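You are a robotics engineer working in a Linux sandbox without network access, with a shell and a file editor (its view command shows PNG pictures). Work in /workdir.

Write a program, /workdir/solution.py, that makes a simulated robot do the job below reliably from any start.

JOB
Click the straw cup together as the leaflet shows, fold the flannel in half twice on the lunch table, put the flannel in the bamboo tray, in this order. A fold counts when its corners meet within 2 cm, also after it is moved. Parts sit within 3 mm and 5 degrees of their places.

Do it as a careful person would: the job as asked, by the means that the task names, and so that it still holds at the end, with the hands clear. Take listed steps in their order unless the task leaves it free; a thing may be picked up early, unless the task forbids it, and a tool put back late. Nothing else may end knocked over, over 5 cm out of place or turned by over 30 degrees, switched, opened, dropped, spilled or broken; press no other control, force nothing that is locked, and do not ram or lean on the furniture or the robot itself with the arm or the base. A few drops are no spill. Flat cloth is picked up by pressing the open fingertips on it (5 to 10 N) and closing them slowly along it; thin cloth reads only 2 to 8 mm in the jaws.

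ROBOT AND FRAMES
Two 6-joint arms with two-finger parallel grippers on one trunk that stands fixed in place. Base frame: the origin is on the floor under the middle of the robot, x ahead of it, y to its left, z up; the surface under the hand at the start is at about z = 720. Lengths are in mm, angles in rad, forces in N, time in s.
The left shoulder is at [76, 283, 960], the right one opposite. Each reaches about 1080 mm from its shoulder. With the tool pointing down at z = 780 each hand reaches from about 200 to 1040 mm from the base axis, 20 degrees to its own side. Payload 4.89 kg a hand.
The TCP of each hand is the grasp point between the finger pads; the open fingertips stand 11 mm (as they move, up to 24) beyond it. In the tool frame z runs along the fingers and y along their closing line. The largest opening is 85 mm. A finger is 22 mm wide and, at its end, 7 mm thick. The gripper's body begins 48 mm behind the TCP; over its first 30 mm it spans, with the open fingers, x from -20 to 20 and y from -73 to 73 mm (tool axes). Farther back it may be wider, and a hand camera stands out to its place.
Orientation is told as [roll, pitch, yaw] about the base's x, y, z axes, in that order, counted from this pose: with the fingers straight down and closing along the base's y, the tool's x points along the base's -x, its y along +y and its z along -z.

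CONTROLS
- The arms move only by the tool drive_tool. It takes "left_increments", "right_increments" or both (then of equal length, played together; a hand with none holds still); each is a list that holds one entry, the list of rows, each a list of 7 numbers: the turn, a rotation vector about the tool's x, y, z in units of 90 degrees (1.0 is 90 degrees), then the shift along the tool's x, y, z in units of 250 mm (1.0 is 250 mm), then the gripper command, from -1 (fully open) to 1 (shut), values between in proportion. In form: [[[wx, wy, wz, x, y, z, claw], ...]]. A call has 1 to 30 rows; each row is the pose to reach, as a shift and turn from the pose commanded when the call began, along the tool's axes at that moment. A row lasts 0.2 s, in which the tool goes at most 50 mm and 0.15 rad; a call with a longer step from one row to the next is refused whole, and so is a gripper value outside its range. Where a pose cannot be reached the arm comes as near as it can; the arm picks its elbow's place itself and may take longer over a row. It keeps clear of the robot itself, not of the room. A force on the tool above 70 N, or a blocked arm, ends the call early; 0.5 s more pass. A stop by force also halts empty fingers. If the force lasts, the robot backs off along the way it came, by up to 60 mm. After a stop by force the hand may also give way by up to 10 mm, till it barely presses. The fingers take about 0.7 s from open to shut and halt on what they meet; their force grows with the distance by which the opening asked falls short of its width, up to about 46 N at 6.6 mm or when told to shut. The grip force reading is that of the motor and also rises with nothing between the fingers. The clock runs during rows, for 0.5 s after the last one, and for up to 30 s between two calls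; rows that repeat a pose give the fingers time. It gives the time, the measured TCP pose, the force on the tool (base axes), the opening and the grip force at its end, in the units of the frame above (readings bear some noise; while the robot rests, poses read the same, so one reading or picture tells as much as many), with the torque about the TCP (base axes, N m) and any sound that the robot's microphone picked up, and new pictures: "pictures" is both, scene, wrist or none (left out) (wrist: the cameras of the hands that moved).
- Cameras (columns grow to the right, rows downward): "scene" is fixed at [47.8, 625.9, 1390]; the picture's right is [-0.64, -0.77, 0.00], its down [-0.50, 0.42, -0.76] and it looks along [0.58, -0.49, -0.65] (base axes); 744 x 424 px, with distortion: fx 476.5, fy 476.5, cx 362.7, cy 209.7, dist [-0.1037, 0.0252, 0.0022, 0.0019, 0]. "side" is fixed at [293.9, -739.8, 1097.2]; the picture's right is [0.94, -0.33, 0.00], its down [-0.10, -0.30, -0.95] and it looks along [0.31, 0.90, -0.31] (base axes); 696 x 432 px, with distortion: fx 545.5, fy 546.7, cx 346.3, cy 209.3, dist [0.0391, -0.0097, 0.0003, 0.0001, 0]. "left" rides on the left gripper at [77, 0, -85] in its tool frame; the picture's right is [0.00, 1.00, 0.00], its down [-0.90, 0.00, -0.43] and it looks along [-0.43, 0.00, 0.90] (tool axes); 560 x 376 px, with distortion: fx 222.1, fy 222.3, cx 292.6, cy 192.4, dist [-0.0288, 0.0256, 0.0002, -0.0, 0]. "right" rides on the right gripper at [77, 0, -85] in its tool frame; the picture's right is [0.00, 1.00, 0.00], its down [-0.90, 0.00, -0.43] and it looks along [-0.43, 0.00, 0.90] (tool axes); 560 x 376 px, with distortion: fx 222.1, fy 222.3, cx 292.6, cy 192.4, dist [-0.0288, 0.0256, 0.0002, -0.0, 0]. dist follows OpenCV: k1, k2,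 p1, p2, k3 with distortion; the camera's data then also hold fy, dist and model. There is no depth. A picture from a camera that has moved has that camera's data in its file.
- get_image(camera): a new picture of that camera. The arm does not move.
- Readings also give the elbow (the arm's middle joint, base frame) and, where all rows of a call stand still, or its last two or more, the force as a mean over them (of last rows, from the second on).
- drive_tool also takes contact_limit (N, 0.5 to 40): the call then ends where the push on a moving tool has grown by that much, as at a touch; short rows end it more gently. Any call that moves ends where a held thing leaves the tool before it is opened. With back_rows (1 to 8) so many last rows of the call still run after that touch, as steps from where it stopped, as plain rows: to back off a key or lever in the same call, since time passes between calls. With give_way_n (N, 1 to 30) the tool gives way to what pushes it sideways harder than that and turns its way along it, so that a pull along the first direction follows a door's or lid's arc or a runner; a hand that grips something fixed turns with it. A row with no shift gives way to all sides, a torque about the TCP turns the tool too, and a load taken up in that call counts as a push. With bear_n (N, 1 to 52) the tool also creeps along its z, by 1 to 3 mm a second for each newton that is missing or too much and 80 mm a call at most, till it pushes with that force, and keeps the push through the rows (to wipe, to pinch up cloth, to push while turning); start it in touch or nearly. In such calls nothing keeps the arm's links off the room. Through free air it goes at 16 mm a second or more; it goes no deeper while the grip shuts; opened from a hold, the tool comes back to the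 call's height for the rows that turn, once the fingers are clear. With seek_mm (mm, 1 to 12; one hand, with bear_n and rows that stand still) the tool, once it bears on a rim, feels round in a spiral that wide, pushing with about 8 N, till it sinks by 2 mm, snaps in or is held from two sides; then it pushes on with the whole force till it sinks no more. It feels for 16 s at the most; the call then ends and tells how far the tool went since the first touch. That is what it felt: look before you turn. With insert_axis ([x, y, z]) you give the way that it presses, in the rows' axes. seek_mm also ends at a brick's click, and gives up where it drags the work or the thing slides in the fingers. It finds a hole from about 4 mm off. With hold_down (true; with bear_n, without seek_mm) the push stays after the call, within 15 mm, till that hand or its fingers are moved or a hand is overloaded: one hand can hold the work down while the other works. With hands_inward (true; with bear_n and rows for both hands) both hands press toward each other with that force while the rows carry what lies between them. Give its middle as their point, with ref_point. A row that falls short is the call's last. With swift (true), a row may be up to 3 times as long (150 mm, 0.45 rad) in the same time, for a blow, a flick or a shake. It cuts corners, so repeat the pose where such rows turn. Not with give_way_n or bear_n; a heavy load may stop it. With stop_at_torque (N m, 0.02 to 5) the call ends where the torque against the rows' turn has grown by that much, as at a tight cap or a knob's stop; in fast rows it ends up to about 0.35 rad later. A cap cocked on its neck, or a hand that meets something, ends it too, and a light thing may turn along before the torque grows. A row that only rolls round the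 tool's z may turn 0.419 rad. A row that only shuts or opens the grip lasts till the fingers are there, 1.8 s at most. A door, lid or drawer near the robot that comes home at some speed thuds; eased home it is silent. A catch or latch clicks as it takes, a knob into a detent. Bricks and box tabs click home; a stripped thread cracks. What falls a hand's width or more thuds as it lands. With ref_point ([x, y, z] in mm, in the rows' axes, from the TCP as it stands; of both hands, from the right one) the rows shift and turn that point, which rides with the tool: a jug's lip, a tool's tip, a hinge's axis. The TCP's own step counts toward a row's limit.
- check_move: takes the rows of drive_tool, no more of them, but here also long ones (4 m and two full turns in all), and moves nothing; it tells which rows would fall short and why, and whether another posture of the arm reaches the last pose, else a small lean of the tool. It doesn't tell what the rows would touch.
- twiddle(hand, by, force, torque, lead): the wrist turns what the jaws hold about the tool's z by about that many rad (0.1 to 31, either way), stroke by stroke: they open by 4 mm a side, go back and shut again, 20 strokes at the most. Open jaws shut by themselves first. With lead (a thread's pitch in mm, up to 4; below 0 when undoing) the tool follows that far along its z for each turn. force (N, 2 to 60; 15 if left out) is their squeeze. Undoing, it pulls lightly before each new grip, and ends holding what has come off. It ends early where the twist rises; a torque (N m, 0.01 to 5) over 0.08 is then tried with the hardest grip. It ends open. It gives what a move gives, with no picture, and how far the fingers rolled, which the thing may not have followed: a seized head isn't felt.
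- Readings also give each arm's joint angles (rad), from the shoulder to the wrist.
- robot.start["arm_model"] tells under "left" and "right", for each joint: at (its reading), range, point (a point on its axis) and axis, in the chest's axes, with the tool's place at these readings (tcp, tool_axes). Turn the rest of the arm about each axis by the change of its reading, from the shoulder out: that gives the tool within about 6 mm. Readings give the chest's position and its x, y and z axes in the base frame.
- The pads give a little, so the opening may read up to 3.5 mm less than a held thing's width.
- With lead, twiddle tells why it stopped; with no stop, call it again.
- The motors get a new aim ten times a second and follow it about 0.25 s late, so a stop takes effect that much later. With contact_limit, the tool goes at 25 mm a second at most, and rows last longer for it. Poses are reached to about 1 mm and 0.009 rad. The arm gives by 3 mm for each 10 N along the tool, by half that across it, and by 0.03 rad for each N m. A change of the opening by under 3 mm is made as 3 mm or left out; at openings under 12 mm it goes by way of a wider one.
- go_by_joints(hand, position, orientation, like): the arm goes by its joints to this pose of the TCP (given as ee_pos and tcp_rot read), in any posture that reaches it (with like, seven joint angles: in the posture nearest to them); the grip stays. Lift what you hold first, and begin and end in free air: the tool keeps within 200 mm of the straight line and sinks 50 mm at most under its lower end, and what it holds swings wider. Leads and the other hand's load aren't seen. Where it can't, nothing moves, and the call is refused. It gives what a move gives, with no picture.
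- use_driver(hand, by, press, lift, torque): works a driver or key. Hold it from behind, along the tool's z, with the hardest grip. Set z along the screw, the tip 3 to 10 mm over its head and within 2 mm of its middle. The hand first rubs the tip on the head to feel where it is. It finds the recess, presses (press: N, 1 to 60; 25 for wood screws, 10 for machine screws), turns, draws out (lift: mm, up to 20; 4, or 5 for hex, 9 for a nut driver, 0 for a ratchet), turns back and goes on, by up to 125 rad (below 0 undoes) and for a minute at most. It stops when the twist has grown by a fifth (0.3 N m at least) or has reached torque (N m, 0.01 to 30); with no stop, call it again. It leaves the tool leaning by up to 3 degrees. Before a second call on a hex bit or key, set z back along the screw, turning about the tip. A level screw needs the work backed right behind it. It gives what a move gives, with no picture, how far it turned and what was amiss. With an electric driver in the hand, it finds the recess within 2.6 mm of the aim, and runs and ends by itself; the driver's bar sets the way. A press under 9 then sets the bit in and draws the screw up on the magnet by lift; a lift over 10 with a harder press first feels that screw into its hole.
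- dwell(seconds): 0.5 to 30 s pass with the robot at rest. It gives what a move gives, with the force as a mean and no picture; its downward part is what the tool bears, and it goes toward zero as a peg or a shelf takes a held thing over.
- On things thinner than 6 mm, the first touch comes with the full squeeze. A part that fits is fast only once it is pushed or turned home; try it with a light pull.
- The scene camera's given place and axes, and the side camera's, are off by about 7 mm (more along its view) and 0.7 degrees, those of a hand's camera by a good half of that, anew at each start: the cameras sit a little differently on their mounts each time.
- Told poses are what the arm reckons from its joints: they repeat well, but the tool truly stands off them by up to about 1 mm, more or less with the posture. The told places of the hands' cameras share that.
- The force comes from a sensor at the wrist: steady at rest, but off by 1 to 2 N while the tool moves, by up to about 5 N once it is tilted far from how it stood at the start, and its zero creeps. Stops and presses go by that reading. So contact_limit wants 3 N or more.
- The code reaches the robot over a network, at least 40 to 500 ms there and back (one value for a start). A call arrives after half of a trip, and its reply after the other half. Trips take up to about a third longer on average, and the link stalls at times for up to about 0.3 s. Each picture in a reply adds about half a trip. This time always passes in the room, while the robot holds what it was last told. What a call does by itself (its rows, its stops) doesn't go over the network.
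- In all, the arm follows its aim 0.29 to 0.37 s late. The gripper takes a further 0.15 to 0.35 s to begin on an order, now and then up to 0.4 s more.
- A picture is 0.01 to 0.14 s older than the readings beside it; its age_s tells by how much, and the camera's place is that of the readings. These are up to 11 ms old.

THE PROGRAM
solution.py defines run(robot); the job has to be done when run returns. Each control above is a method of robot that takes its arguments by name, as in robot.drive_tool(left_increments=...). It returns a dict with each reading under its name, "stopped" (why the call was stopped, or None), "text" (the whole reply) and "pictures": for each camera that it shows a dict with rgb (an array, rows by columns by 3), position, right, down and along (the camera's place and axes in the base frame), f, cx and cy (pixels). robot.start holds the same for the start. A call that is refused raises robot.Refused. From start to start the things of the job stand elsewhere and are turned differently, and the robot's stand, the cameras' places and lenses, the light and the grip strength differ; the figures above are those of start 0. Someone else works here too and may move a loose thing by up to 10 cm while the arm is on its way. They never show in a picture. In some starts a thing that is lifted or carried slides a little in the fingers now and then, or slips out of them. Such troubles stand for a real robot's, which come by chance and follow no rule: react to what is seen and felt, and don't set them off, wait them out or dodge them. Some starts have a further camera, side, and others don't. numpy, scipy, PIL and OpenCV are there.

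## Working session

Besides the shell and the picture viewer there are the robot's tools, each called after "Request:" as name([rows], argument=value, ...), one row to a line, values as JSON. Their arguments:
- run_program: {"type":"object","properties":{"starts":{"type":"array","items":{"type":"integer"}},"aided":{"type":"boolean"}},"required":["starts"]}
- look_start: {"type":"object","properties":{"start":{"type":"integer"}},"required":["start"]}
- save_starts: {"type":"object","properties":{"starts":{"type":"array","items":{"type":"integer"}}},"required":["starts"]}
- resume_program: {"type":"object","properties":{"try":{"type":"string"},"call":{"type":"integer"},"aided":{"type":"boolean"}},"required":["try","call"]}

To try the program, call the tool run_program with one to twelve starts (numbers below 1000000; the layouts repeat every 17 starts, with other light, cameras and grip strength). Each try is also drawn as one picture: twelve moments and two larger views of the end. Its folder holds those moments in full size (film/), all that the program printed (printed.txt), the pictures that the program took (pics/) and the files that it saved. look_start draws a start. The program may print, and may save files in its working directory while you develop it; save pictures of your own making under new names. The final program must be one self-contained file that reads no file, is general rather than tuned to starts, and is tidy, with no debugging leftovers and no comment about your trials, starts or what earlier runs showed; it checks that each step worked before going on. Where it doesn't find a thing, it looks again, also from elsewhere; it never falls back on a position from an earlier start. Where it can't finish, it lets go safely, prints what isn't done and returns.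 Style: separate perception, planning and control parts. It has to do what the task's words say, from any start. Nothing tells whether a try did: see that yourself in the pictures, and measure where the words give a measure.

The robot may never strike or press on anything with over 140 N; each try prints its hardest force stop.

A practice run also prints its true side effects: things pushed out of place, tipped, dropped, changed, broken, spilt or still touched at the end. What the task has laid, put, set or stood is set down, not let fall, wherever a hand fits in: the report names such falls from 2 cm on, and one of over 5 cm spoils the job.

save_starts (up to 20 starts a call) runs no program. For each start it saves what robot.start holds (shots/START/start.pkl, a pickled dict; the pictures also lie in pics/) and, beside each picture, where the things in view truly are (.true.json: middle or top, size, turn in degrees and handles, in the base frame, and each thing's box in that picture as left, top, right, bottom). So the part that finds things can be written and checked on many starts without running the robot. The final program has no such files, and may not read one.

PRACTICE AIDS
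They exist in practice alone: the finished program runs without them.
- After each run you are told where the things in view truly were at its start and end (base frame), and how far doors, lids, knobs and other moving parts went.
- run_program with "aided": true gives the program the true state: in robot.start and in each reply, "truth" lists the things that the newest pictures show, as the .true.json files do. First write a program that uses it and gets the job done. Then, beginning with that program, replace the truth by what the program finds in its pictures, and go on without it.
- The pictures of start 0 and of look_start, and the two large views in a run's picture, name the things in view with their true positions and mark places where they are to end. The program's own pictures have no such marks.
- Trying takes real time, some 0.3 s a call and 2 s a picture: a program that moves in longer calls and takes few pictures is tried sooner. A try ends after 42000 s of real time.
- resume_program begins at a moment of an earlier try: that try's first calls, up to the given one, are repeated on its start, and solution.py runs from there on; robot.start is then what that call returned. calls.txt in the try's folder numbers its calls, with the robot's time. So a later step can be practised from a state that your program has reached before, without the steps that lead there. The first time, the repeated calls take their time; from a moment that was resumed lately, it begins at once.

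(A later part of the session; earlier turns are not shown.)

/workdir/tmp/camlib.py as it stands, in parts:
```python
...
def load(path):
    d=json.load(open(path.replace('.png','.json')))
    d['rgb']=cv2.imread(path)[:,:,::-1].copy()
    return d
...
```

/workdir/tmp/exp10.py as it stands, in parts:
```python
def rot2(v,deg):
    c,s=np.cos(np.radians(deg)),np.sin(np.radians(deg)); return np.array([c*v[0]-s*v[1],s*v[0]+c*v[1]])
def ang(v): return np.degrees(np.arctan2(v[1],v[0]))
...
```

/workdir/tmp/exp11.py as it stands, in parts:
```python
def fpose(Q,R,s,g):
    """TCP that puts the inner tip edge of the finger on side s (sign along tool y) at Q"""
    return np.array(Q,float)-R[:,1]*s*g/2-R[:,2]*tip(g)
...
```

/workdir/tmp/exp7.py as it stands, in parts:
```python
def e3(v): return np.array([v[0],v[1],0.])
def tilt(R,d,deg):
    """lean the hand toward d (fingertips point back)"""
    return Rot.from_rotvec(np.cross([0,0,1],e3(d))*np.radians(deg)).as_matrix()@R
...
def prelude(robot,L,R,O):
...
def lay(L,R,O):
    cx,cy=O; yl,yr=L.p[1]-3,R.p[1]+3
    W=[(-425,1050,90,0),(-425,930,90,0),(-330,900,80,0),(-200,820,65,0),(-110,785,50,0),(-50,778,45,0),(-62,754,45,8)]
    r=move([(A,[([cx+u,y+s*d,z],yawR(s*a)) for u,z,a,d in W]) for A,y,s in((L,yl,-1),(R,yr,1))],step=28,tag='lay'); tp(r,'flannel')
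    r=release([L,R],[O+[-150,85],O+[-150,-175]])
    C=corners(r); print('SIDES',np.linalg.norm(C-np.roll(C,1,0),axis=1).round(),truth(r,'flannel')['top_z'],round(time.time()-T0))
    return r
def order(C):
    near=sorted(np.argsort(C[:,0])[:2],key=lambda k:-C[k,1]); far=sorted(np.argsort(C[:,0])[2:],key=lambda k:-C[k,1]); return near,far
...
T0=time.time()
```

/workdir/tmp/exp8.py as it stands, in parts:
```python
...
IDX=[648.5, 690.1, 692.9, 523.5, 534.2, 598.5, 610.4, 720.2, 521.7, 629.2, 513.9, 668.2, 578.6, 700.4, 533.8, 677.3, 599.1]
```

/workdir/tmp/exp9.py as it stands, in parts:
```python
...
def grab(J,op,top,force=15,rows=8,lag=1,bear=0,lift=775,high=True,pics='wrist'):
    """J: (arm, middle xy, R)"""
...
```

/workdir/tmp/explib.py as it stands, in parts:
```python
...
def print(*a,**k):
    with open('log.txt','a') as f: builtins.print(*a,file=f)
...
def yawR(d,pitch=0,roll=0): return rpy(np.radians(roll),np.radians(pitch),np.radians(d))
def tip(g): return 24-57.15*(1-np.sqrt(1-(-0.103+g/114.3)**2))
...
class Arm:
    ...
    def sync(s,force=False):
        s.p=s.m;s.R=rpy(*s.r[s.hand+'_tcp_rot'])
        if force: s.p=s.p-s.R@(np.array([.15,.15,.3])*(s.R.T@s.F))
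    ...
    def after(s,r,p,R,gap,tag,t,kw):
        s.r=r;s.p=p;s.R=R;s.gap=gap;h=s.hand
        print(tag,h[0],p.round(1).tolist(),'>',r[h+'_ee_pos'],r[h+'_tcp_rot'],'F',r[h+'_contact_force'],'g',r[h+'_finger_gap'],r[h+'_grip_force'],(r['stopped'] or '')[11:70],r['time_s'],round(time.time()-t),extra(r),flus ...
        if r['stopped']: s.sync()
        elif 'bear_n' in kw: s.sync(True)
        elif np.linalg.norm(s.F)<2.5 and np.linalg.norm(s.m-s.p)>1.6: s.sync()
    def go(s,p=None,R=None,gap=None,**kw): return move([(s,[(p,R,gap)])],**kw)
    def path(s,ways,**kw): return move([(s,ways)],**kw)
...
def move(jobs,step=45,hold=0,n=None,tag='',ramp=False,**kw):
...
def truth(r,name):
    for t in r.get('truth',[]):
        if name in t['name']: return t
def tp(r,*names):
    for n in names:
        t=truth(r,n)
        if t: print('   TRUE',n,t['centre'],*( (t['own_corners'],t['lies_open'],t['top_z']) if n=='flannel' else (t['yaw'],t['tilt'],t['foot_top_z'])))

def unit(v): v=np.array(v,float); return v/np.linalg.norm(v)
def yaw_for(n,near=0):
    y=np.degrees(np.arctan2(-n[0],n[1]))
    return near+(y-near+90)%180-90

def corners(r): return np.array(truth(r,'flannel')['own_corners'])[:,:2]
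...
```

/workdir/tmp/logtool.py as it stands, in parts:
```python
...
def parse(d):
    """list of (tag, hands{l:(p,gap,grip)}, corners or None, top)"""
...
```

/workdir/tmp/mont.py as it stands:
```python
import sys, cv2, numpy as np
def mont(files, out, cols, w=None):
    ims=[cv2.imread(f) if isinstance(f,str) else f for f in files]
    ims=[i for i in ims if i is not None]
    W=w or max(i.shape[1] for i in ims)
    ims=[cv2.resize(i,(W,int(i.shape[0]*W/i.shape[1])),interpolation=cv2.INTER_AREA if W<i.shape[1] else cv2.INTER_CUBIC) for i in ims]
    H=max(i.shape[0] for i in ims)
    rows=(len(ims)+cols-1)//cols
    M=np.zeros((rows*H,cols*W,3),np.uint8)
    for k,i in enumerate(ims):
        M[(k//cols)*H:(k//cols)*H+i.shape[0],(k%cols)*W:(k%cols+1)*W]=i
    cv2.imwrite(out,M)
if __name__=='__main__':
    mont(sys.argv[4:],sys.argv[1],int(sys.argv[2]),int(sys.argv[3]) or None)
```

```bash
cd /workdir; for s in 0 2 3 4 5 6 7 8 9 10 11 13; do echo "-- $s"; grep -hE 'MOVED|SIDES|FOLD|STROKE|BEFORE|SCOOP|TRAY' runs/012_start$s/log.txt | sed 's/\.0//g' | cut -c1-130; done
```

```text
-- 0
SIDES [285. 290. 281. 285.] 733 739
FOLD1 15 36 [(13, -5), (15, -18)] 747 0.53 1023
FOLD2 op 60 sin 48 goff 55 th 45 h 12 e [10, 0, -13, -14] g [-1, 0, 16, 12] max 28 765 0.28 1324
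STROKE z 743 s0 85 len 12 e [-2.  0.  0.  0.] g [1. 0. 0. 0.] 765
STROKE z 741 s0 85 len 12 e [-8. -8. -9. -9.] g [-2. -4. -4. -4.] 764
STROKE z 738 s0 85 len 12 e [-10. -11. -12. -11.] g [-3. -3. -4. -4.] 764
BEFORE e [9, 0, -14, -15] g [2, 0, 15, 11] max 27 764 0.28 1426
SCOOP 45 30 737.6 12.9 [13. 14. 15. 15.]
TRAY din 45 phi 30 back 0 goff 0 e [23, 0, -3, -4] g [9, 0, 18, 16] max 28 769 0.28 1653
-- 2
SIDES [289. 293. 284. 284.] 731 622
FOLD1 45 36 [(11, -11), (9, -8)] 746 0.5 849
FOLD2 op 60 sin 48 goff 55 th 60 h 12 e [11, 0, -8, -5] g [-1, 0, 9, 6] max 21 763 0.27 1055
STROKE z 741 s0 15 len 0 e [0. 0. 0. 0.] g [0. 0. 0. 0.] 763
STROKE z 746 s0 20 len 20 e [0. 0. 0. 0.] g [0. 0. 0. 0.] 763
STROKE z 743 s0 20 len 20 e [0. 0. 0. 0.] g [0. 0. 0. 0.] 763
BEFORE e [11, 0, -8, -5] g [-1, 0, 9, 6] max 21 763 0.27 1143
SCOOP 45 30 737.6 15.1 [10. 11. 11. 11.]
TRAY din 45 phi 30 back 25 goff 0 e [20, 0, -3, -1] g [4, 0, 8, 6] max 23 759 0.27 1401
-- 3
SIDES [287. 291. 280. 286.] 733 578
FOLD1 70 36 [(9, -14), (8, -9)] 747 0.51 836
FOLD2 op 60 sin 48 goff 42 th 45 h 12 e [5, 0, -8, -7] g [-3, 0, 8, 2] max 17 767 0.27 1035
STROKE z 752 s0 -10 len 45 e [0. 0. 0. 0.] g [0. 0. 0. 0.] 767
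STROKE z 748 s0 -10 len 45 e [0. 0. 0. 0.] g [0. 0. 0. 0.] 767
BEFORE e [5, 0, -8, -7] g [-3, 0, 8, 2] max 17 767 0.27 1106
SCOOP 36 30 737.6 12.1 [8. 1. 1. 3.]
TRAY din 36 phi 30 back 0 goff 0 e [32, 0, -3, 13] g [-2, 0, 5, -1] max 35 767 0.28 1343
-- 4
SIDES [288. 292. 276. 286.] 738 651
FOLD1 15 36 [(4, -12), (9, -6)] 746 0.51 915
FOLD2 op 60 sin 48 goff 42 th 60 h 12 e [7, 0, -6, -9] g [-0, 0, 9, 1] max 16 767 0.27 1159
STROKE z 744 s0 50 len 20 e [0. 0. 0. 0.] g [0. 0. 0. 0.] 767
STROKE z 742 s0 50 len 20 e [0. 0. 0. 0.] g [0. 0. 0. 0.] 767
STROKE z 740 s0 50 len 20 e [-17. -16. -18. -16.] g [-10. -11. -12. -12.] 767
BEFORE e [6, 0, -8, -9] g [1, 0, 8, -0] max 16 767 0.27 1265
SCOOP 45 20 737.7 9.1 [15.  7.  8. 12.]
TRAY din 45 phi 20 back 0 goff 0 e [31, 0, 1, 11] g [2, 0, 5, -1] max 31 766 0.27 1504
-- 5
SIDES [288. 291. 281. 285.] 732 552
FOLD1 45 36 [(4, -11), (9, -7)] 746 0.51 760
FOLD2 op 60 sin 48 goff 55 th 45 h 12 e [6, 0, -7, -10] g [3, 0, 10, 3] max 16 761 0.27 945
STROKE z 743 s0 85 len 12 e [ 0. -1.  0.  0.] g [ 0. -0.  0.  0.] 761
STROKE z 741 s0 85 len 12 e [-7. -6. -7. -7.] g [-2. -2. -3. -3.] 760
STROKE z 738 s0 85 len 12 e [-12. -12. -13. -12.] g [-4. -4. -4. -5.] 760
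BEFORE e [6, 0, -8, -10] g [3, 0, 9, 1] max 16 760 0.28 1038
SCOOP 45 45 738.1 9.3 [11.  4.  6.  6.]
TRAY din 45 phi 45 back 45 goff 0 e [23, 0, -2, 2] g [6, 0, 6, 0] max 25 759 0.27 1300
-- 6
SIDES [291. 293. 282. 284.] 732 651
FOLD1 70 36 [(8, -15), (6, -11)] 747 0.51 900
FOLD2 op 60 sin 48 goff 55 th 60 h 12 e [3, 0, -10, -8] g [-2, 0, 6, 3] max 15 760 0.28 1126
STROKE z 741 s0 15 len 0 e [0. 0. 0. 0.] g [0. 0. 0. 0.] 760
STROKE z 746 s0 20 len 20 e [0. 0. 0. 0.] g [0. 0. 0. 0.] 760
STROKE z 743 s0 20 len 20 e [0. 0. 0. 0.] g [0. 0. 0. 0.] 760
BEFORE e [3, 0, -10, -8] g [-2, 0, 6, 3] max 15 760 0.28 1230
SCOOP 45 30 737.5 14.4 [11.  3.  4.  4.]
TRAY din 45 phi 30 back 15 goff 30 e [17, 0, -0, -1] g [-3, 0, 4, 1] max 19 759 0.26 1486
-- 7
SIDES [288. 292. 283. 284.] 735 645
FOLD1 15 36 [(14, -11), (4, -4)] 745 0.51 922
FOLD2 op 60 sin 48 goff 42 th 45 h 8 e [12, 0, -3, -4] g [-11, 0, 4, -2] max 21 771 0.27 1163
STROKE z 752 s0 -10 len 45 e [0. 0. 0. 0.] g [0. 0. 0. 0.] 771
STROKE z 748 s0 -10 len 45 e [0. 0. 0. 0.] g [0. 0. 0. 0.] 771
BEFORE e [12, 0, -3, -4] g [-11, 0, 4, -2] max 21 771 0.27 1240
SCOOP 45 30 737.1 16 [17. 18. 18. 17.]
TRAY din 45 phi 30 back 0 goff 0 e [18, 0, 0, -1] g [-10, 0, 4, -1] max 23 765 0.27 1493
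-- 8
SIDES [290. 293. 282. 286.] 732 622
FOLD1 45 36 [(10, -13), (9, -8)] 745 0.51 894
FOLD2 op 60 sin 48 goff 42 th 60 h 8 e [7, 0, -7, -4] g [-4, 0, 9, 3] max 19 771 0.27 1098
STROKE z 744 s0 50 len 20 e [0. 0. 0. 0.] g [0. 0. 0. 0.] 771
STROKE z 742 s0 50 len 20 e [0. 0. 0. 0.] g [0. 0. 0. 0.] 771
STROKE z 740 s0 50 len 20 e [-11. -10. -12. -11.] g [-7. -7. -7. -7.] 770
BEFORE e [6, 0, -9, -5] g [-5, 0, 8, 3] max 20 770 0.28 1209
SCOOP 45 30 737.7 9.9 [9. 5. 6. 5.]
TRAY din 45 phi 30 back 25 goff 0 e [25, 0, -2, 4] g [-2, 0, 5, -1] max 28 765 0.27 1430
-- 9
SIDES [289. 290. 282. 283.] 732 577
FOLD1 70 36 [(9, -14), (8, -5)] 752 0.49 848
FOLD2 op 60 sin 48 goff 55 th 45 h 8 e [289, 0, -1, 273] g [50, 0, -4, 58] max 295 775 0.44 994
STROKE z 743 s0 85 len 12 e [-1. -0.  0.  0.] g [-0.  1.  0.  0.] 773
STROKE z 741 s0 85 len 12 e [0. 0. 0. 0.] g [0. 0. 0. 0.] 773
STROKE z 738 s0 85 len 12 e [0. 0. 0. 0.] g [0. 0. 0. 0.] 773
BEFORE e [288, 0, -1, 274] g [49, 0, -5, 57] max 294 773 0.44 1179
SCOOP 36 30 1103.2 0 [0. 0. 0. 0.]
TRAY din 36 phi 30 back 0 goff 0 e [292, 0, -2, 279] g [-10, 0, -5, 0] max 294 773 0.44 1442
-- 10
SIDES [288. 284. 272. 286.] 753 754
FOLD1 15 36 [(16, -19), (-7, -16)] 751 0.51 1057
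FOLD2 op 60 sin 48 goff 55 th 60 h 8 e [-6, 0, -17, -9] g [-20, 0, -7, -3] max 21 783 0.26 1356
STROKE z 741 s0 15 len 0 e [1. 0. 0. 0.] g [0. 0. 0. 0.] 783
STROKE z 746 s0 20 len 20 e [0. 0. 0. 0.] g [0. 0. 0. 0.] 783
STROKE z 743 s0 20 len 20 e [0. 0. 0. 0.] g [0. 0. 0. 0.] 783
BEFORE e [-5, 0, -17, -9] g [-20, 0, -7, -3] max 20 783 0.26 1461
SCOOP 45 20 737.9 9.9 [13.  5.  5.  6.]
TRAY din 45 phi 20 back 0 goff 0 e [17, 0, -15, 3] g [-14, 0, -6, -3] max 33 761 0.28 1680
-- 11
SIDES [292. 294. 282. 284.] 731 568
FOLD1 45 36 [(24, -16), (5, -13)] 746 0.52 810
FOLD2 op 60 sin 48 goff 42 th 45 h 8 e [-3, 0, -13, -12] g [-13, 0, 5, 4] max 21 766 0.28 1006
STROKE z 752 s0 -10 len 45 e [0. 0. 0. 0.] g [0. 0. 0. 0.] 766
STROKE z 748 s0 -10 len 45 e [0. 0. 0. 0.] g [0. 0. 0. 0.] 766
BEFORE e [-3, 0, -13, -12] g [-13, 0, 5, 4] max 21 766 0.28 1078
SCOOP 45 45 738.1 11.6 [8. 5. 7. 7.]
TRAY din 45 phi 45 back 45 goff 0 e [14, 0, -5, 0] g [-9, 0, 5, 6] max 24 765 0.27 1353
-- 13
SIDES [287. 291. 281. 283.] 733 602
FOLD1 70 36 [(6, -13), (6, -10)] 749 0.52 809
FOLD2 op 60 sin 48 goff 42 th 60 h 8 e [4, 0, -10, -10] g [1, 0, 5, 4] max 15 762 0.27 1020
STROKE z 744 s0 50 len 20 e [0. 0. 0. 0.] g [0. 0. 0. 0.] 762
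STROKE z 742 s0 50 len 20 e [0. 0. 0. 0.] g [0. 0. 0. 0.] 762
STROKE z 740 s0 50 len 20 e [0. 0. 0. 0.] g [0. 0. 0. 0.] 762
BEFORE e [4, 0, -10, -10] g [1, 0, 5, 4] max 15 762 0.27 1080
SCOOP 45 30 872.7 0 [0. 0. 0. 0.]
TRAY din 45 phi 30 back 15 goff 30 e [4, 0, -8, -9] g [1, 0, 7, 6] max 15 762 0.27 1155
```

```bash
cd /workdir; grep -B3 -A12 'FOLD1' runs/012_start9/log.txt | cut -c1-200 | tail -12; grep -A4 BEFORE runs/012_start13/log.txt | cut -c1-330;  grep -h 'TRY2' runs/012_start*/log.txt; python3 tmp/mont.py tmp/m.png 3 560 $(ls runs/012_start6/pics/*right.png | tail -6)
```

```text
 l [650.0, 350.0, 960.0] > [533.4, 16.1, 1044.9] [1.238, -0.117, -1.682] F [-0.9, 2.3, 1.8] g 85.1 0.0  103.5 11 
above r [543.5, 44.5, 759.9] > [510.2, -202.1, 774.3] [-1.185, -0.115, 1.642] F [2.0, 0.6, 4.2] g 60.0 0.1  105.2 14 right hand out of reach, approached as far as the arm can: row 1 (row 1: joint 4 at
touch r [543.5, 44.5, 728.9] > [525.4, -199.6, 766.4] [-1.183, -0.114, 1.642] F [2.2, 1.2, 5.0] g 59.6 0.0 row 7 (right hand): the force on the tool changed by as muc 107.4 15 
close r [547.2, 20.6, 771.8] > [535.5, -36.5, 766.1] [-1.177, -0.11, 1.655] F [1.4, 0.4, 4.5] g 59.6 0.1 row 6 (right hand): the arm was blocked; the commanded pose 109.4 14 the right forearm leant on
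lift r [547.2, 20.6, 773.2] > [534.7, -32.9, 766.3] [-1.178, -0.107, 1.656] F [1.9, 0.9, 3.6] g 10.3 3.1 row 2 (right hand): the arm was blocked (forearm on somethi 110.5 10 the right forearm leant on
   TRUE flannel [566.0, 20.0, 732.0] [[612.0, 166.0, 723.0], [613.0, -128.0, 723.0], [617.0, -133.0, 729.0], [621.0, 152.0, 732.0]] 0.42 767.0
TRY2 [87. 93. 93. 86.] [ 35.  -8. -13.  33.] 10.3 751.5
fold2 r [579.9, -195.1, 760.5] > [542.1, -13.2, 779.3] [-0.578, -0.302, 0.915] F [1.2, -0.1, 1.1] g 4.8 38.4  113.2 34 right hand out of reach, approached as far as the arm can: row 7 (row 7: the arm 
   TRUE flannel [566.0, 26.0, 734.0] [[611.0, 167.0, 723.0], [601.0, -124.0, 723.0], [596.0, -126.0, 728.0], [621.0, 153.0, 732.0]] 0.39 786.0
HELD e [286.0, 0.0, -1.0, 271.0] g [54.0, 0.0, -5.0, 61.0] max 293 786.0 0.39 946
open r [575.5, -165.7, 777.0] > [543.8, -20.6, 778.2] [-0.581, -0.3, 0.916] F [1.3, 0.1, 1.7] g 14.0 0.4  115.2 27 right hand out of reach, approached as far as the arm can: row 1 (row 1: the arm woul
   TRUE flannel [565.0, 24.0, 733.0] [[611.0, 167.0, 723.0], [605.0, -126.0, 723.0], [600.0, -128.0, 729.0], [621.0, 153.0, 732.0]] 0.4 779.0
BEFORE e [4.0, 0.0, -10.0, -10.0] g [1.0, 0.0, 5.0, 4.0] max 15 762.0 0.27 1080
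 l [578.3, 49.5, 940.0] > [495.9, 40.0, 1003.1] [0.017, -1.031, 0.089] F [-3.5, -1.3, 1.4] g 0.0 29.1  145.2 8 
above l [557.0, 16.1, 765.9] > [634.4, 24.5, 893.3] [-0.202, -1.033, 0.095] F [-3.9, -1.7, 1.6] g 84.3 0.0  147.6 7 
touch l [557.0, 16.1, 732.9] > [663.2, 28.1, 876.1] [-0.202, -1.033, 0.096] F [-4.5, -1.9, 1.9] g 84.3 0.0  150.3 6 
close l [559.6, -8.2, 889.5] > [532.1, -11.3, 956.2] [-0.505, -1.037, 0.091] F [-4.6, -2.4, 1.9] g 0.0 28.9  154.0 10 
TRY2 [-32.   2.   8. -14.] [ -7.   1.   2. -11.] 8.7 727.6
TRY2 [-30.  10.   9. -16.] [-13.   5.   5.  -8.] 6.4 728.6
TRY2 [-38.  13.  12. -20.] [-5.  5.  6. -3.] 6.9 728.0
TRY2 [-39.  11.  12. -46.] [-2.  3.  3. -5.] 7.2 728.0
TRY2 [-15.   8.   8. -18.] [-15.   1.   1. -14.] 11.2 728.2
TRY2 [-39.   8.   8. -45.] [ 0.  4.  3. -5.] 6.8 728.1
TRY2 [-32.   9.   9. -31.] [-6.  3.  3. -9.] 11.0 728.2
TRY2 [-28.   9.   9. -19.] [-13.   1.   2. -10.] 9.9 728.0
TRY2 [-16.   9.   9. -12.] [-19.   2.   2.  -7.] 7.2 729.1
TRY2 [-40.   7.   7. -16.] [ -6.   3.   3. -20.] 8.4 728.0
TRY2 [-34.   8.   9. -35.] [ -2.   3.   3. -10.] 12.5 726.6
TRY2 [87. 93. 93. 86.] [ 35.  -8. -13.  33.] 10.3 751.5
```

View /workdir/tmp/m.png

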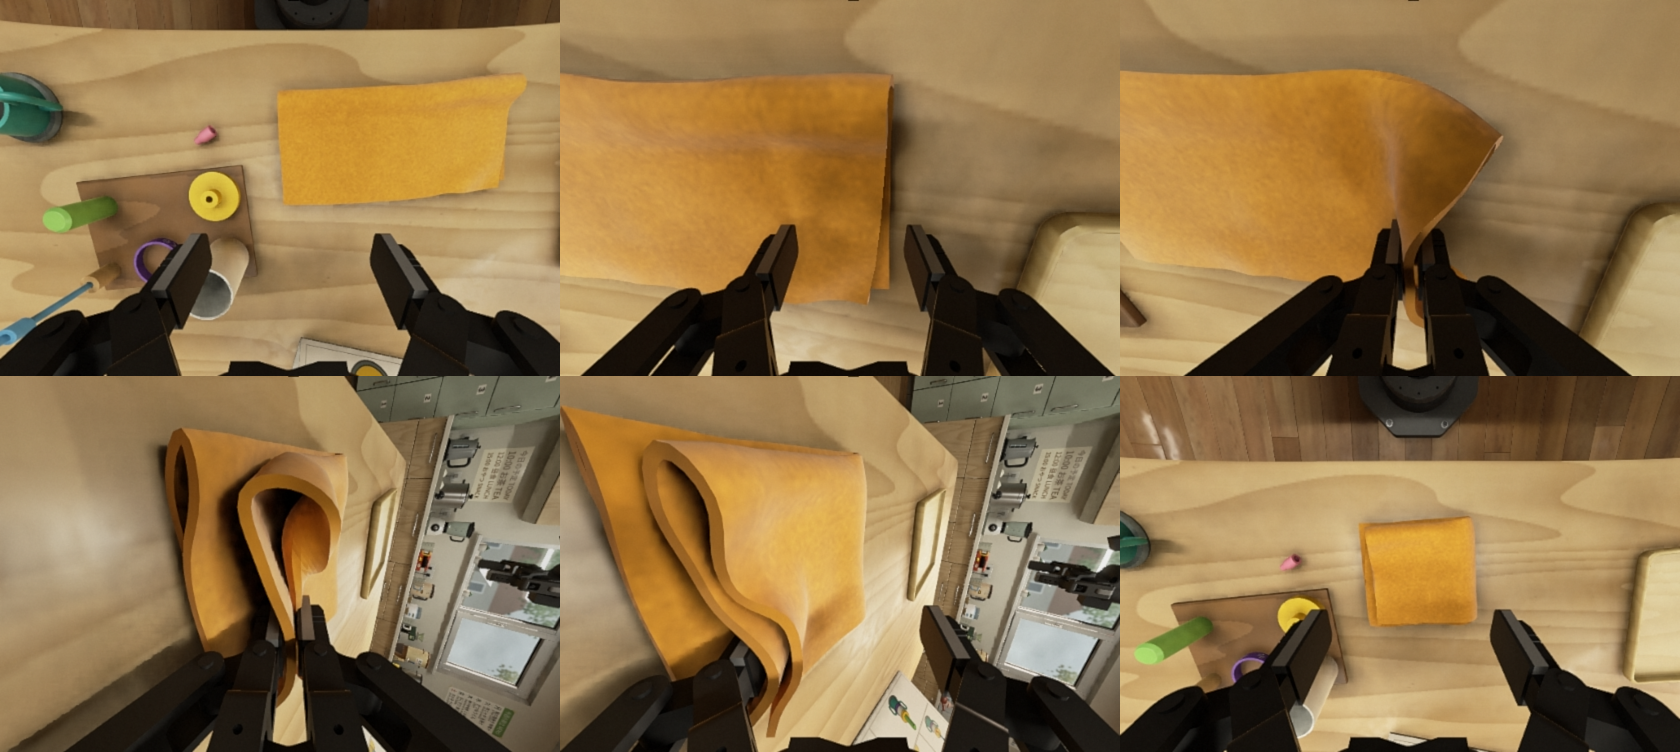

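```bash
cd /workdir; for s in 9 13 3 6; do grep -A7 TRY1 runs/012_start$s/log.txt | grep -v TRUE | cut -c1-420; done; grep -l 'out of reach' runs/01[012]_start*/log.txt; python3 - <<'E'
import pickle,numpy as np
s=pickle.load(open('/workdir/shots/0/start.pkl','rb'))
print(s['arm_model'])
print([k for k in s])
E
```

```text
TRY1 [ 38.  40. -37. -42.] [7.6, 7.6] [724.  724.5]
fold1 l [469.2, 9.0, 771.2] > [483.8, 11.5, 772.3] [1.222, -0.009, -1.447] F [-0.1, 2.4, 1.2] g 7.6 16.5  96.3 74 right hand out of reach, approached as far as the arm can: row 20 (row 20: joint 4 at its end (1 is at the shoulder); short by 9.0 mm and 0.0 rad)
fold1 r [496.1, -204.5, 771.3] > [519.1, -200.6, 774.2] [-1.213, -0.004, 1.698] F [2.6, 0.9, 3.3] g 7.6 18.8  96.3 74 right hand out of reach, approached as far as the arm can: row 20 (row 20: joint 4 at its end (1 is at the shoulder); short by 9.0 mm and 0.0 rad)
release l [427.2, 3.9, 856.6] > [475.0, 10.3, 779.5] [1.222, -0.009, -1.447] F [-0.2, 2.4, 1.6] g 36.8 0.0  99.1 42 left hand out of reach, approached as far as the arm can: row 5 (row 5: the arm would meet the robot's body; short by 13.0 mm and 0.0 rad) | right hand out of reach, approached as far as the arm can: row 5 (row 5: joint 4 at its end (1 is at the shoulder); short by 13.0 mm and 0.017 rad)
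release r [454.1, -209.8, 856.7] > [510.9, -200.7, 782.3] [-1.204, -0.002, 1.69] F [2.8, 0.6, 3.3] g 36.3 0.1  99.1 42 left hand out of reach, approached as far as the arm can: row 5 (row 5: the arm would meet the robot's body; short by 13.0 mm and 0.0 rad) | right hand out of reach, approached as far as the arm can: row 5 (row 5: joint 4 at its end (1 is at the shoulder); short by 13.0 mm and 0.017 rad)
 l [630.0, 85.0, 930.0] > [474.9, 11.5, 783.6] [1.216, -0.032, -1.438] F [-0.5, 2.1, 2.0] g 85.1 0.1  100.9 23 left hand out of reach, approached as far as the arm can: row 1 (row 1: the arm would meet the robot's body; short by 13.0 mm and 0.087 rad)
 r [600.0, -225.0, 930.0] > [509.7, -203.3, 794.6] [-1.185, -0.115, 1.63] F [2.0, 0.4, 3.2] g 84.9 0.1  100.9 23 left hand out of reach, approached as far as the arm can: row 1 (row 1: the arm would meet the robot's body; short by 13.0 mm and 0.087 rad)
TRY1 [ 38.  41. -35. -42.] [7.5, 7.5] [723.5 724.4]
fold1 l [420.6, 109.4, 771.2] > [472.2, 115.5, 784.9] [1.03, -0.004, -1.463] F [-4.1, -1.2, 1.4] g 7.2 17.8  93.3 56 left hand out of reach, approached as far as the arm can: row 18 (row 18: the arm would meet the robot's body; short by 9.0 mm and 0.07 rad)
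fold1 r [444.5, -104.3, 771.2] > [488.2, -99.4, 780.0] [-1.1, 0.002, 1.679] F [0.4, -0.5, -1.2] g 7.5 16.2  93.3 56 left hand out of reach, approached as far as the arm can: row 18 (row 18: the arm would meet the robot's body; short by 9.0 mm and 0.07 rad)
release l [378.6, 104.9, 856.6] > [459.6, 114.1, 797.0] [1.028, -0.004, -1.463] F [-3.8, -0.8, 1.7] g 36.3 0.1  95.9 21 left hand out of reach, approached as far as the arm can: row 5 (row 5: the arm would meet the robot's body; short by 7.0 mm and 0.0 rad)
release r [448.3, -103.7, 870.4] > [471.0, -101.0, 793.8] [-1.103, 0.002, 1.681] F [0.9, -0.5, -0.2] g 35.7 0.1  95.9 21 left hand out of reach, approached as far as the arm can: row 5 (row 5: the arm would meet the robot's body; short by 7.0 mm and 0.0 rad)
 l [580.0, 185.0, 930.0] > [498.1, 176.2, 1014.0] [0.131, -0.766, -0.038] F [-2.5, -1.4, 1.0] g 85.2 0.1  99.7 10 
 r [550.0, -125.0, 930.0] > [550.0, -125.2, 929.9] [0.002, 0.265, 0.002] F [0.4, 0.4, -0.5] g 84.9 0.1  99.7 10 
TRY1 [ 39.  40. -35. -40.] [7.7, 8.0] [724.5 724.2]
fold1 l [521.7, 110.5, 771.3] > [521.7, 110.6, 771.3] [1.22, -0.005, -1.466] F [1.0, 0.1, 3.4] g 7.7 16.5  95.4 61 
fold1 r [543.4, -105.1, 771.3] > [542.8, -105.0, 771.4] [-1.218, 0.004, 1.672] F [0.1, 4.2, -2.2] g 8.0 16.6  95.4 61 
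release l [479.7, 106.3, 856.7] > [479.4, 106.5, 857.1] [0.002, 0.0, -1.468] F [0.2, 1.2, 0.2] g 36.4 0.1  100.0 51 
release r [501.4, -109.4, 856.7] > [501.1, -109.1, 856.5] [0.0, -0.004, 1.672] F [0.4, 0.3, -0.2] g 36.0 0.0  100.0 51 
 l [680.0, 185.0, 930.0] > [680.2, 185.5, 929.4] [-0.003, 0.266, -0.002] F [0.0, 0.6, 0.4] g 85.2 0.1  103.5 14 
 r [650.0, -125.0, 930.0] > [649.5, -125.5, 929.3] [0.0, 0.258, 0.0] F [0.3, -0.2, 0.5] g 85.2 0.0  103.5 14 
TRY1 [ 40.  39. -38. -44.] [7.2, 7.6] [723.9 725.5]
fold1 l [523.2, 161.0, 771.2] > [522.9, 161.2, 771.4] [1.222, 0.005, -1.478] F [-0.8, 1.7, -2.6] g 7.2 23.7  98.2 59 
fold1 r [541.8, -54.8, 771.2] > [541.8, -55.5, 770.6] [-1.225, 0.003, 1.649] F [3.6, 0.4, -0.3] g 7.6 20.6  98.2 59 
release l [481.0, 157.2, 856.5] > [480.9, 157.2, 856.4] [0.005, 0.004, -1.489] F [-0.5, -0.5, -0.3] g 36.0 0.0  102.9 41 
release r [499.7, -58.1, 856.5] > [499.1, -58.5, 856.1] [-0.004, 0.005, 1.656] F [0.1, 0.0, -0.7] g 36.4 0.0  102.9 41 
 l [680.0, 235.0, 930.0] > [679.5, 235.4, 930.1] [-0.002, 0.258, -0.001] F [-0.1, -0.1, -0.1] g 85.3 0.1  106.2 14 
 r [650.0, -75.0, 930.0] > [650.2, -75.3, 929.4] [0.002, 0.258, 0.0] F [0.2, -0.5, -0.4] g 85.3 0.1  106.2 14 
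runs/010_start13/log.txt
runs/010_start2/log.txt
runs/012_start13/log.txt
runs/012_start9/log.txt
{'left': {'at': [-0.11956, 0.27908, 0.0, 1.70519, 1.98584, 1.5701, -0.11886], 'range': [[-2.96706, 2.96706], [-1.65806, 1.95477], [0.0, 0.0], [0.03491, 2.86234], [-1.15192, 4.76475], [-2.96706, 2.96706], [-3.05433, 3.05433]], 'point': [[60.0, 420.0, 0.0], [76.5, 283.0, 0.0], [76.5, 283.0, 0.0], [177.1, 427.0, 408.5], [533.5, 469.8, 251.0], [548.7, 343.7, 251.0], [648.1, 355.6, 151.1]], 'axis': [[0.0, 0.0, -1.0], [-0.1193, 0.9929, 0.0], [0.0, 0.0, 0.0], [-0.1193, 0.9929, 0.0], [0.1193, -0.9929, 0.0], [0.9929, 0.1193, 0.0014], [-0.0015, 0.0006, 1.0]], 'slides': [False, False, False, False, False, False, False], 'tcp': [648.3, 355.5, 9.1], 'tool_axes': [[-1.0, -0.0008, -0.0015], [-0.0008, 1.0, -0.0006], [0.0015, -0.0006, -1.0]]}, 'right': {'at': [0.07837, 0.19548, 0.0, 1.64707, 1.84185, 1.5708, 0.07871], 'range': [[-2.96706, 2.96706], [-1.65806, 1.95477], [0.0, 0.0], [0.03491, 2.86234], [-1.15192, 4.76475], [-2.96706, 2.96706], [-3.05433, 3.05433]], 'point': [[60.0, -420.0, 0.0], [49.2, -282.4, 0.0], [49.2, -282.4, 0.0], [141.7, -406.6, 416.9], [518.2, -377.0, 311.7], [508.2, -250.4, 311.7], [607.9, -242.6, 211.7]], 'axis': [[0.0, 0.0, 1.0], [-0.0782, 0.9969, 0.0], [0.0, 0.0, 0.0], [-0.0782, 0.9969, 0.0], [0.0782, -0.9969, 0.0], [-0.9969, -0.0782, 0.0005], [-0.0005, 0.0, -1.0]], 'slides': [False, False, False, False, False, False, False], 'tcp': [607.8, -242.6, 69.6], 'tool_axes': [[-1.0, 0.0003, 0.0005], [0.0003, 1.0, 0.0], [-0.0005, 0.0, -1.0]]}}
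['stopped', 'text', 'time_s', 'left_ee_pos', 'left_tcp_rot', 'left_contact_force', 'left_ft_torque', 'left_finger_gap', 'left_grip_force', 'left_joint angles', 'left_elbow', 'right_ee_pos', 'right_tcp_rot', 'right_contact_force', 'right_ft_torque', 'right_finger_gap', 'right_grip_force', 'right_joint angles', 'right_elbow', 'chest position', 'chest axes', 'pictures', 'arm_model']
```

```bash
cd /workdir; python3 - <<'E'
s=open('tmp/explib.py').read()
s=s.replace("        if r['stopped']: s.sync()\n","        if r['stopped'] or h+' hand out of reach' in r['text']: s.sync()\n")
open('tmp/explib.py','w').write(s)
E
cat > tmp/exp13.py <<'E'
def fold1G(r,L,R,O,th,inset=36,op=76,drag=180):
    C=corners(r); near,far=order(C)
    e=unit(C[near[0]]-C[near[1]]); g=np.array([e[1],-e[0]])
    J=[(A,C[a]+unit(C[b]-C[a])*144-sg*e*inset,yawR(yaw_for(g,-90*sg))) for A,a,b,sg in zip((L,R),near,far,(1,-1))]
    r,zt=grab(J,op,727,force=10,rows=6,lag=1,pics='none')
    print('TRY1',((corners(r)-C)@g).round(),[r[h+'_finger_gap'] for h in('left','right')],np.round(zt,1))
    arms=[L,R]; end=O+[-200,-35]; d=np.array([1.,0]); mid=np.mean([A.p[:2] for A in arms],0); turn=-ang(g)
    off={A:rot2(A.p[:2]-mid,turn) for A in arms}; Rs={A:Rot.from_euler('z',turn,degrees=True).as_matrix()@A.R for A in arms}
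    zend=750 if th<50 else 757
    W=[(-drag,865,0),(-drag+5,842,0),(-drag+60,814,.2),(-drag+110,785,.6),(-25,zend+3,1),(0,zend,1)]
    def way(A,s,z,k):
        Rk=tilt(Rs[A],d,th*k); return (np.r_[end+off[A]+d*s,z]-Rk[:,2]*24,Rk)
    r=move([(A,[(np.r_[A.p[:2],860],)]+[way(A,*w) for w in W]) for A in arms],step=25,pictures='both',tag='fold1'); tp(r,'flannel')
    move([(A,[(None,None,36),(A.p+[0,0,1],),(A.p+[0,0,2],),(A.p+[0,0,3],),(A.p-A.R[:,2]*30+[0,0,5],),(A.p-A.R[:,2]*30+[0,0,60],Rs[A])]) for A in arms],tag='release')
    r=move([(A,[([*(O+p),930],yawR(0,15),85)]) for A,p in((L,[-200,-30]),(R,[-200,-400]))],pictures='both'); tp(r,'flannel')
    C=corners(r); e=np.array([0,1.]); print('FOLD1',th,inset,[(round(float((C[a]-C[b])@-d)),round(float((C[a]-C[b])@e))) for a,b in zip(near,far)],truth(r,'flannel')['top_z'],truth(r,'flannel')['lies_open'],round(time.time()-T0))
    return r
def valley2(r,A,O,op=60,sin=48,goff=45,roll=7,th=60,h=10,over=0,H=65,force=11):
    C=corners(r); e=-unit(C[3]+C[0]-C[2]-C[1]); g=np.array([e[1],-e[0]]); y=yaw_for(e,0)
    edge=(C[1]+C[2])/2-g*goff; far=(C[0]+C[3])/2-g*goff; Q=edge-e*sin
    R0_=yawR(y); s=-np.sign(R0_[:2,1]@e); Rp=tilt(R0_,e,roll)
    A.path([(fpose([*Q,830],Rp,s,op),Rp,op),(fpose([*Q,745],Rp,s,op),)],tag='above',pictures='wrist')
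    A.go(fpose([*Q,714],Rp,s,op),step=4,contact_limit=3.5,tag='touch')
    zt=(A.m+Rp[:,1]*s*op/2+Rp[:,2]*tip(op))[2]; z=zt-.3*force
    gs=list(np.linspace(op,14,7))[1:]+[0,0]; gz=[op]+gs[:5]+[10,10]
    A.path([(fpose([*Q,z+.5],Rp,s,op),),(fpose([*Q,z],Rp,s,op),)]+[(fpose([*Q,z+.05*i],Rp,s,k),None,q) for i,(q,k) in enumerate(zip(gs,gz))],hold=1,tag='close')
    r=A.go(fpose([*Q,750],Rp,s,10),step=15,pictures='wrist',tag='lift'); tp(r,'flannel'); print('TRY2',((corners(r)-C)@e).round(),((corners(r)-C)@g).round(),r[A.hand+'_finger_gap'],round(zt,1))
    E=far+e*(sin-over); ways=[]
    for t in np.linspace(0,1,9)[1:]:
        Rk=tilt(R0_,-e,-roll+(th+roll)*min(1,t*1.3)); z=750+(732+h-750)*t+(H-12)*np.sin(np.pi*t)
        ways.append((fpose([*(Q+(E-Q)*(1-np.cos(np.pi*t))/2),z],Rk,s,10),Rk))
    r=A.path(ways,step=20,pictures='wrist',tag='fold2'); tp(r,'flannel')
    T=np.r_[E,732+h]; gs=[14,30,45,60,75,75,75]; gz=[10,14,30,45,60,75,75]
    r=A.path([(fpose(T+[0,0,.05*i],Rk,s,k),None,q) for i,(q,k) in enumerate(zip(gs,gz))],pictures='wrist',tag='open'); tp(r,'flannel')
    r=A.path([(fpose(T-e3(e)*(sin*.6)+[0,0,10],Rk,s,75),),(fpose(T-e3(e)*(sin+25)+[0,0,30],Rk,s,75),),(fpose(T-e3(e)*(sin+25)+[0,0,100],Rk,s,75),),([*(far+e*70-g*60),900],yawR(0,15),85)],step=20,pictures='both',tag='release'); tp(r,'flannel')
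    stack(r,f'FOLD2 th {th} h {h} goff {goff}',-e)
    return r,-e
def stack(r,tag,d):
    """top to bottom, d = outwards at the open end, g = outwards at the open side"""
    C=corners(r)[[1,0,3,2]] if False else corners(r)[[2,1,0,3]]; D=C-C[3]; g=np.array([-d[1],d[0]])
    print(tag,'d',(D@d).round().tolist(),'g',(D@g).round().tolist(),'max',round(max(np.linalg.norm(a-b) for a in C for b in C)),truth(r,'flannel')['top_z'],truth(r,'flannel')['lies_open'],round(time.time()-T0))
def edge_scoop(r,L,e,din,phi,goff,diag=False,op=84,tray=True):
    g=np.array([-e[1],e[0]]); C=corners(r); m=np.array(truth(r,'flannel')['centre'][:2])
    n=unit(e+g) if diag else e; Q=C.mean(0)-n*din-(0 if diag else g*goff)
    y=yaw_for(n,0); R0_=yawR(y); s=np.sign(R0_[:2,1]@n)
    def pose(k,zi):
        a=min(phi,np.degrees(np.arcsin(min(1,(zi-719.5)/(k+7))))); Rk=tilt(R0_,n,a); return fpose([*Q,zi],Rk,-s,k),Rk
    p,Rk=pose(op,738); L.path([(p+[0,0,80],Rk,op),(p+[0,0,20],)],tag='above',pictures='wrist')
    L.go(p-[0,0,8],step=4,contact_limit=4,tag='touch'); zi=(L.m-Rk[:,1]*s*op/2+Rk[:,2]*tip(op))[2]-1.5
    gs=[74,64,54,46,38,32,26,20,14,0,0]; gz=[op]+gs[:8]+[16,16]
    L.path([(*pose(k,zi),q) for q,k in zip(gs,gz)],hold=1,tag='close')
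    r=L.go(L.p+[0,0,25],step=10,tag='lift',pictures='wrist'); tp(r,'flannel'); print('SCOOP',round(zi,1),r['left_finger_gap'],np.array(truth(r,'flannel')['own_corners'])[[2,1,0,3],2])
    Rr=R0_.T@L.R; Rg=L.R; tl=np.degrees(np.arccos(-Rg[2,2]))
    if tray:
        T=truth(r,'bamboo') or truth(L.robot.start,'bamboo'); tc=np.array(T['centre'][:2])
        ds=[np.array([np.cos(t),np.sin(t)]) for t in np.radians(T['yaw']+90*np.arange(4))]; d=max(ds,key=lambda d:d@unit(tc-Q))
        turn=ang(d)-ang(e); p0=Q; p1=tc+rot2(Q-m,turn); D=np.linalg.norm(p1-p0); ways=[]
        for t in np.linspace(0,1,11)[1:]:
            P=(1-t)**3*p0+3*(1-t)**2*t*(p0+e*D/3)+3*(1-t)*t*t*(p1-d*D/2.5)+t**3*p1
            v=(1-t)**2*e*D/3+2*(1-t)*t*(p1-d*D/2.5-p0-e*D/3)+t*t*d*D/2.5
            Rk=Rot.from_euler('z',ang(v)-ang(e),degrees=True).as_matrix()@Rg; ways.append((fpose([*P,zi+(35 if t<.85 else 25)],Rk,-s,16),Rk))
        E=np.r_[p1,zi+9]; n2=rot2(n,turn)
    else:
        d=e; n2=n; Rk=Rg; E=np.r_[Q+e*40,zi+4]; ways=[(fpose(E+[0,0,25],Rk,-s,16),Rk)]
    r=L.path(ways+[(fpose(E,Rk,-s,16),)],step=22,pictures='wrist',tag='drag'); tp(r,'flannel')
    gs=[14,28,42,56,70,70,70]; gz=[16,16,28,42,56,70,70]; ways=[]
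    for i,(q,k) in enumerate(zip(gs,gz)):
        Rj=tilt(Rk,n2,-min(tl,7.*i)); ways.append((fpose(E+[0,0,.05*i],Rj,-s,k),Rj,q))
    Rj=tilt(Rk,n2,-tl)
    r=L.path(ways+[(fpose(E+[0,0,50],Rj,-s,70),Rj),([*(E[:2]-d*30),900],yawR(0,15),85)],step=20,pictures='both',tag='release'); tp(r,'flannel')
    stack(r,f'{"TRAY " if tray else "TABLE"} din {din} phi {phi} goff {goff} diag {diag}',d)
    if tray: print('   at',((np.array(truth(r,'flannel')['centre'][:2])-tc)@np.array([d,[-d[1],d[0]]]).T).round(),np.array(truth(r,'bamboo')['centre'][:2])-tc)
    return r
E
cat tmp/explib.py tmp/exp7.py tmp/exp8.py tmp/exp9.py tmp/exp10.py tmp/exp11.py tmp/exp13.py > solution.py; cat >> solution.py <<'E'
def run(robot):
    k=int(np.argmin(np.abs(np.array(IDX)-robot.start['left_ee_pos'][0])))
    k=[0,2,3,4,5,6,7,8,9,10,11,13].index(k)
    L=Arm(robot,'left');R=Arm(robot,'right')
    O=np.array(truth(robot.start,'lunch table')['top'][:2])
    if not prelude(robot,L,R,O): return
    r=lay(L,R,O)
    if truth(r,'flannel')['lies_open']<0.9: return
    r=fold1G(r,L,R,O,[30,55][k%2])
    r,e=valley2(r,L,O)
    V=[(42,30,35),(42,50,35),(55,30,35),(55,45,35),(34,50,35),(65,30,0,True)]
    r=edge_scoop(r,L,e,*V[k//2],tray=False)
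    edge_scoop(r,L,e,*V[(k//2+k%2*3)%6])
E
python3 -c "import ast;ast.parse(open('/workdir/solution.py').read())"
```

```text
(no output)
```

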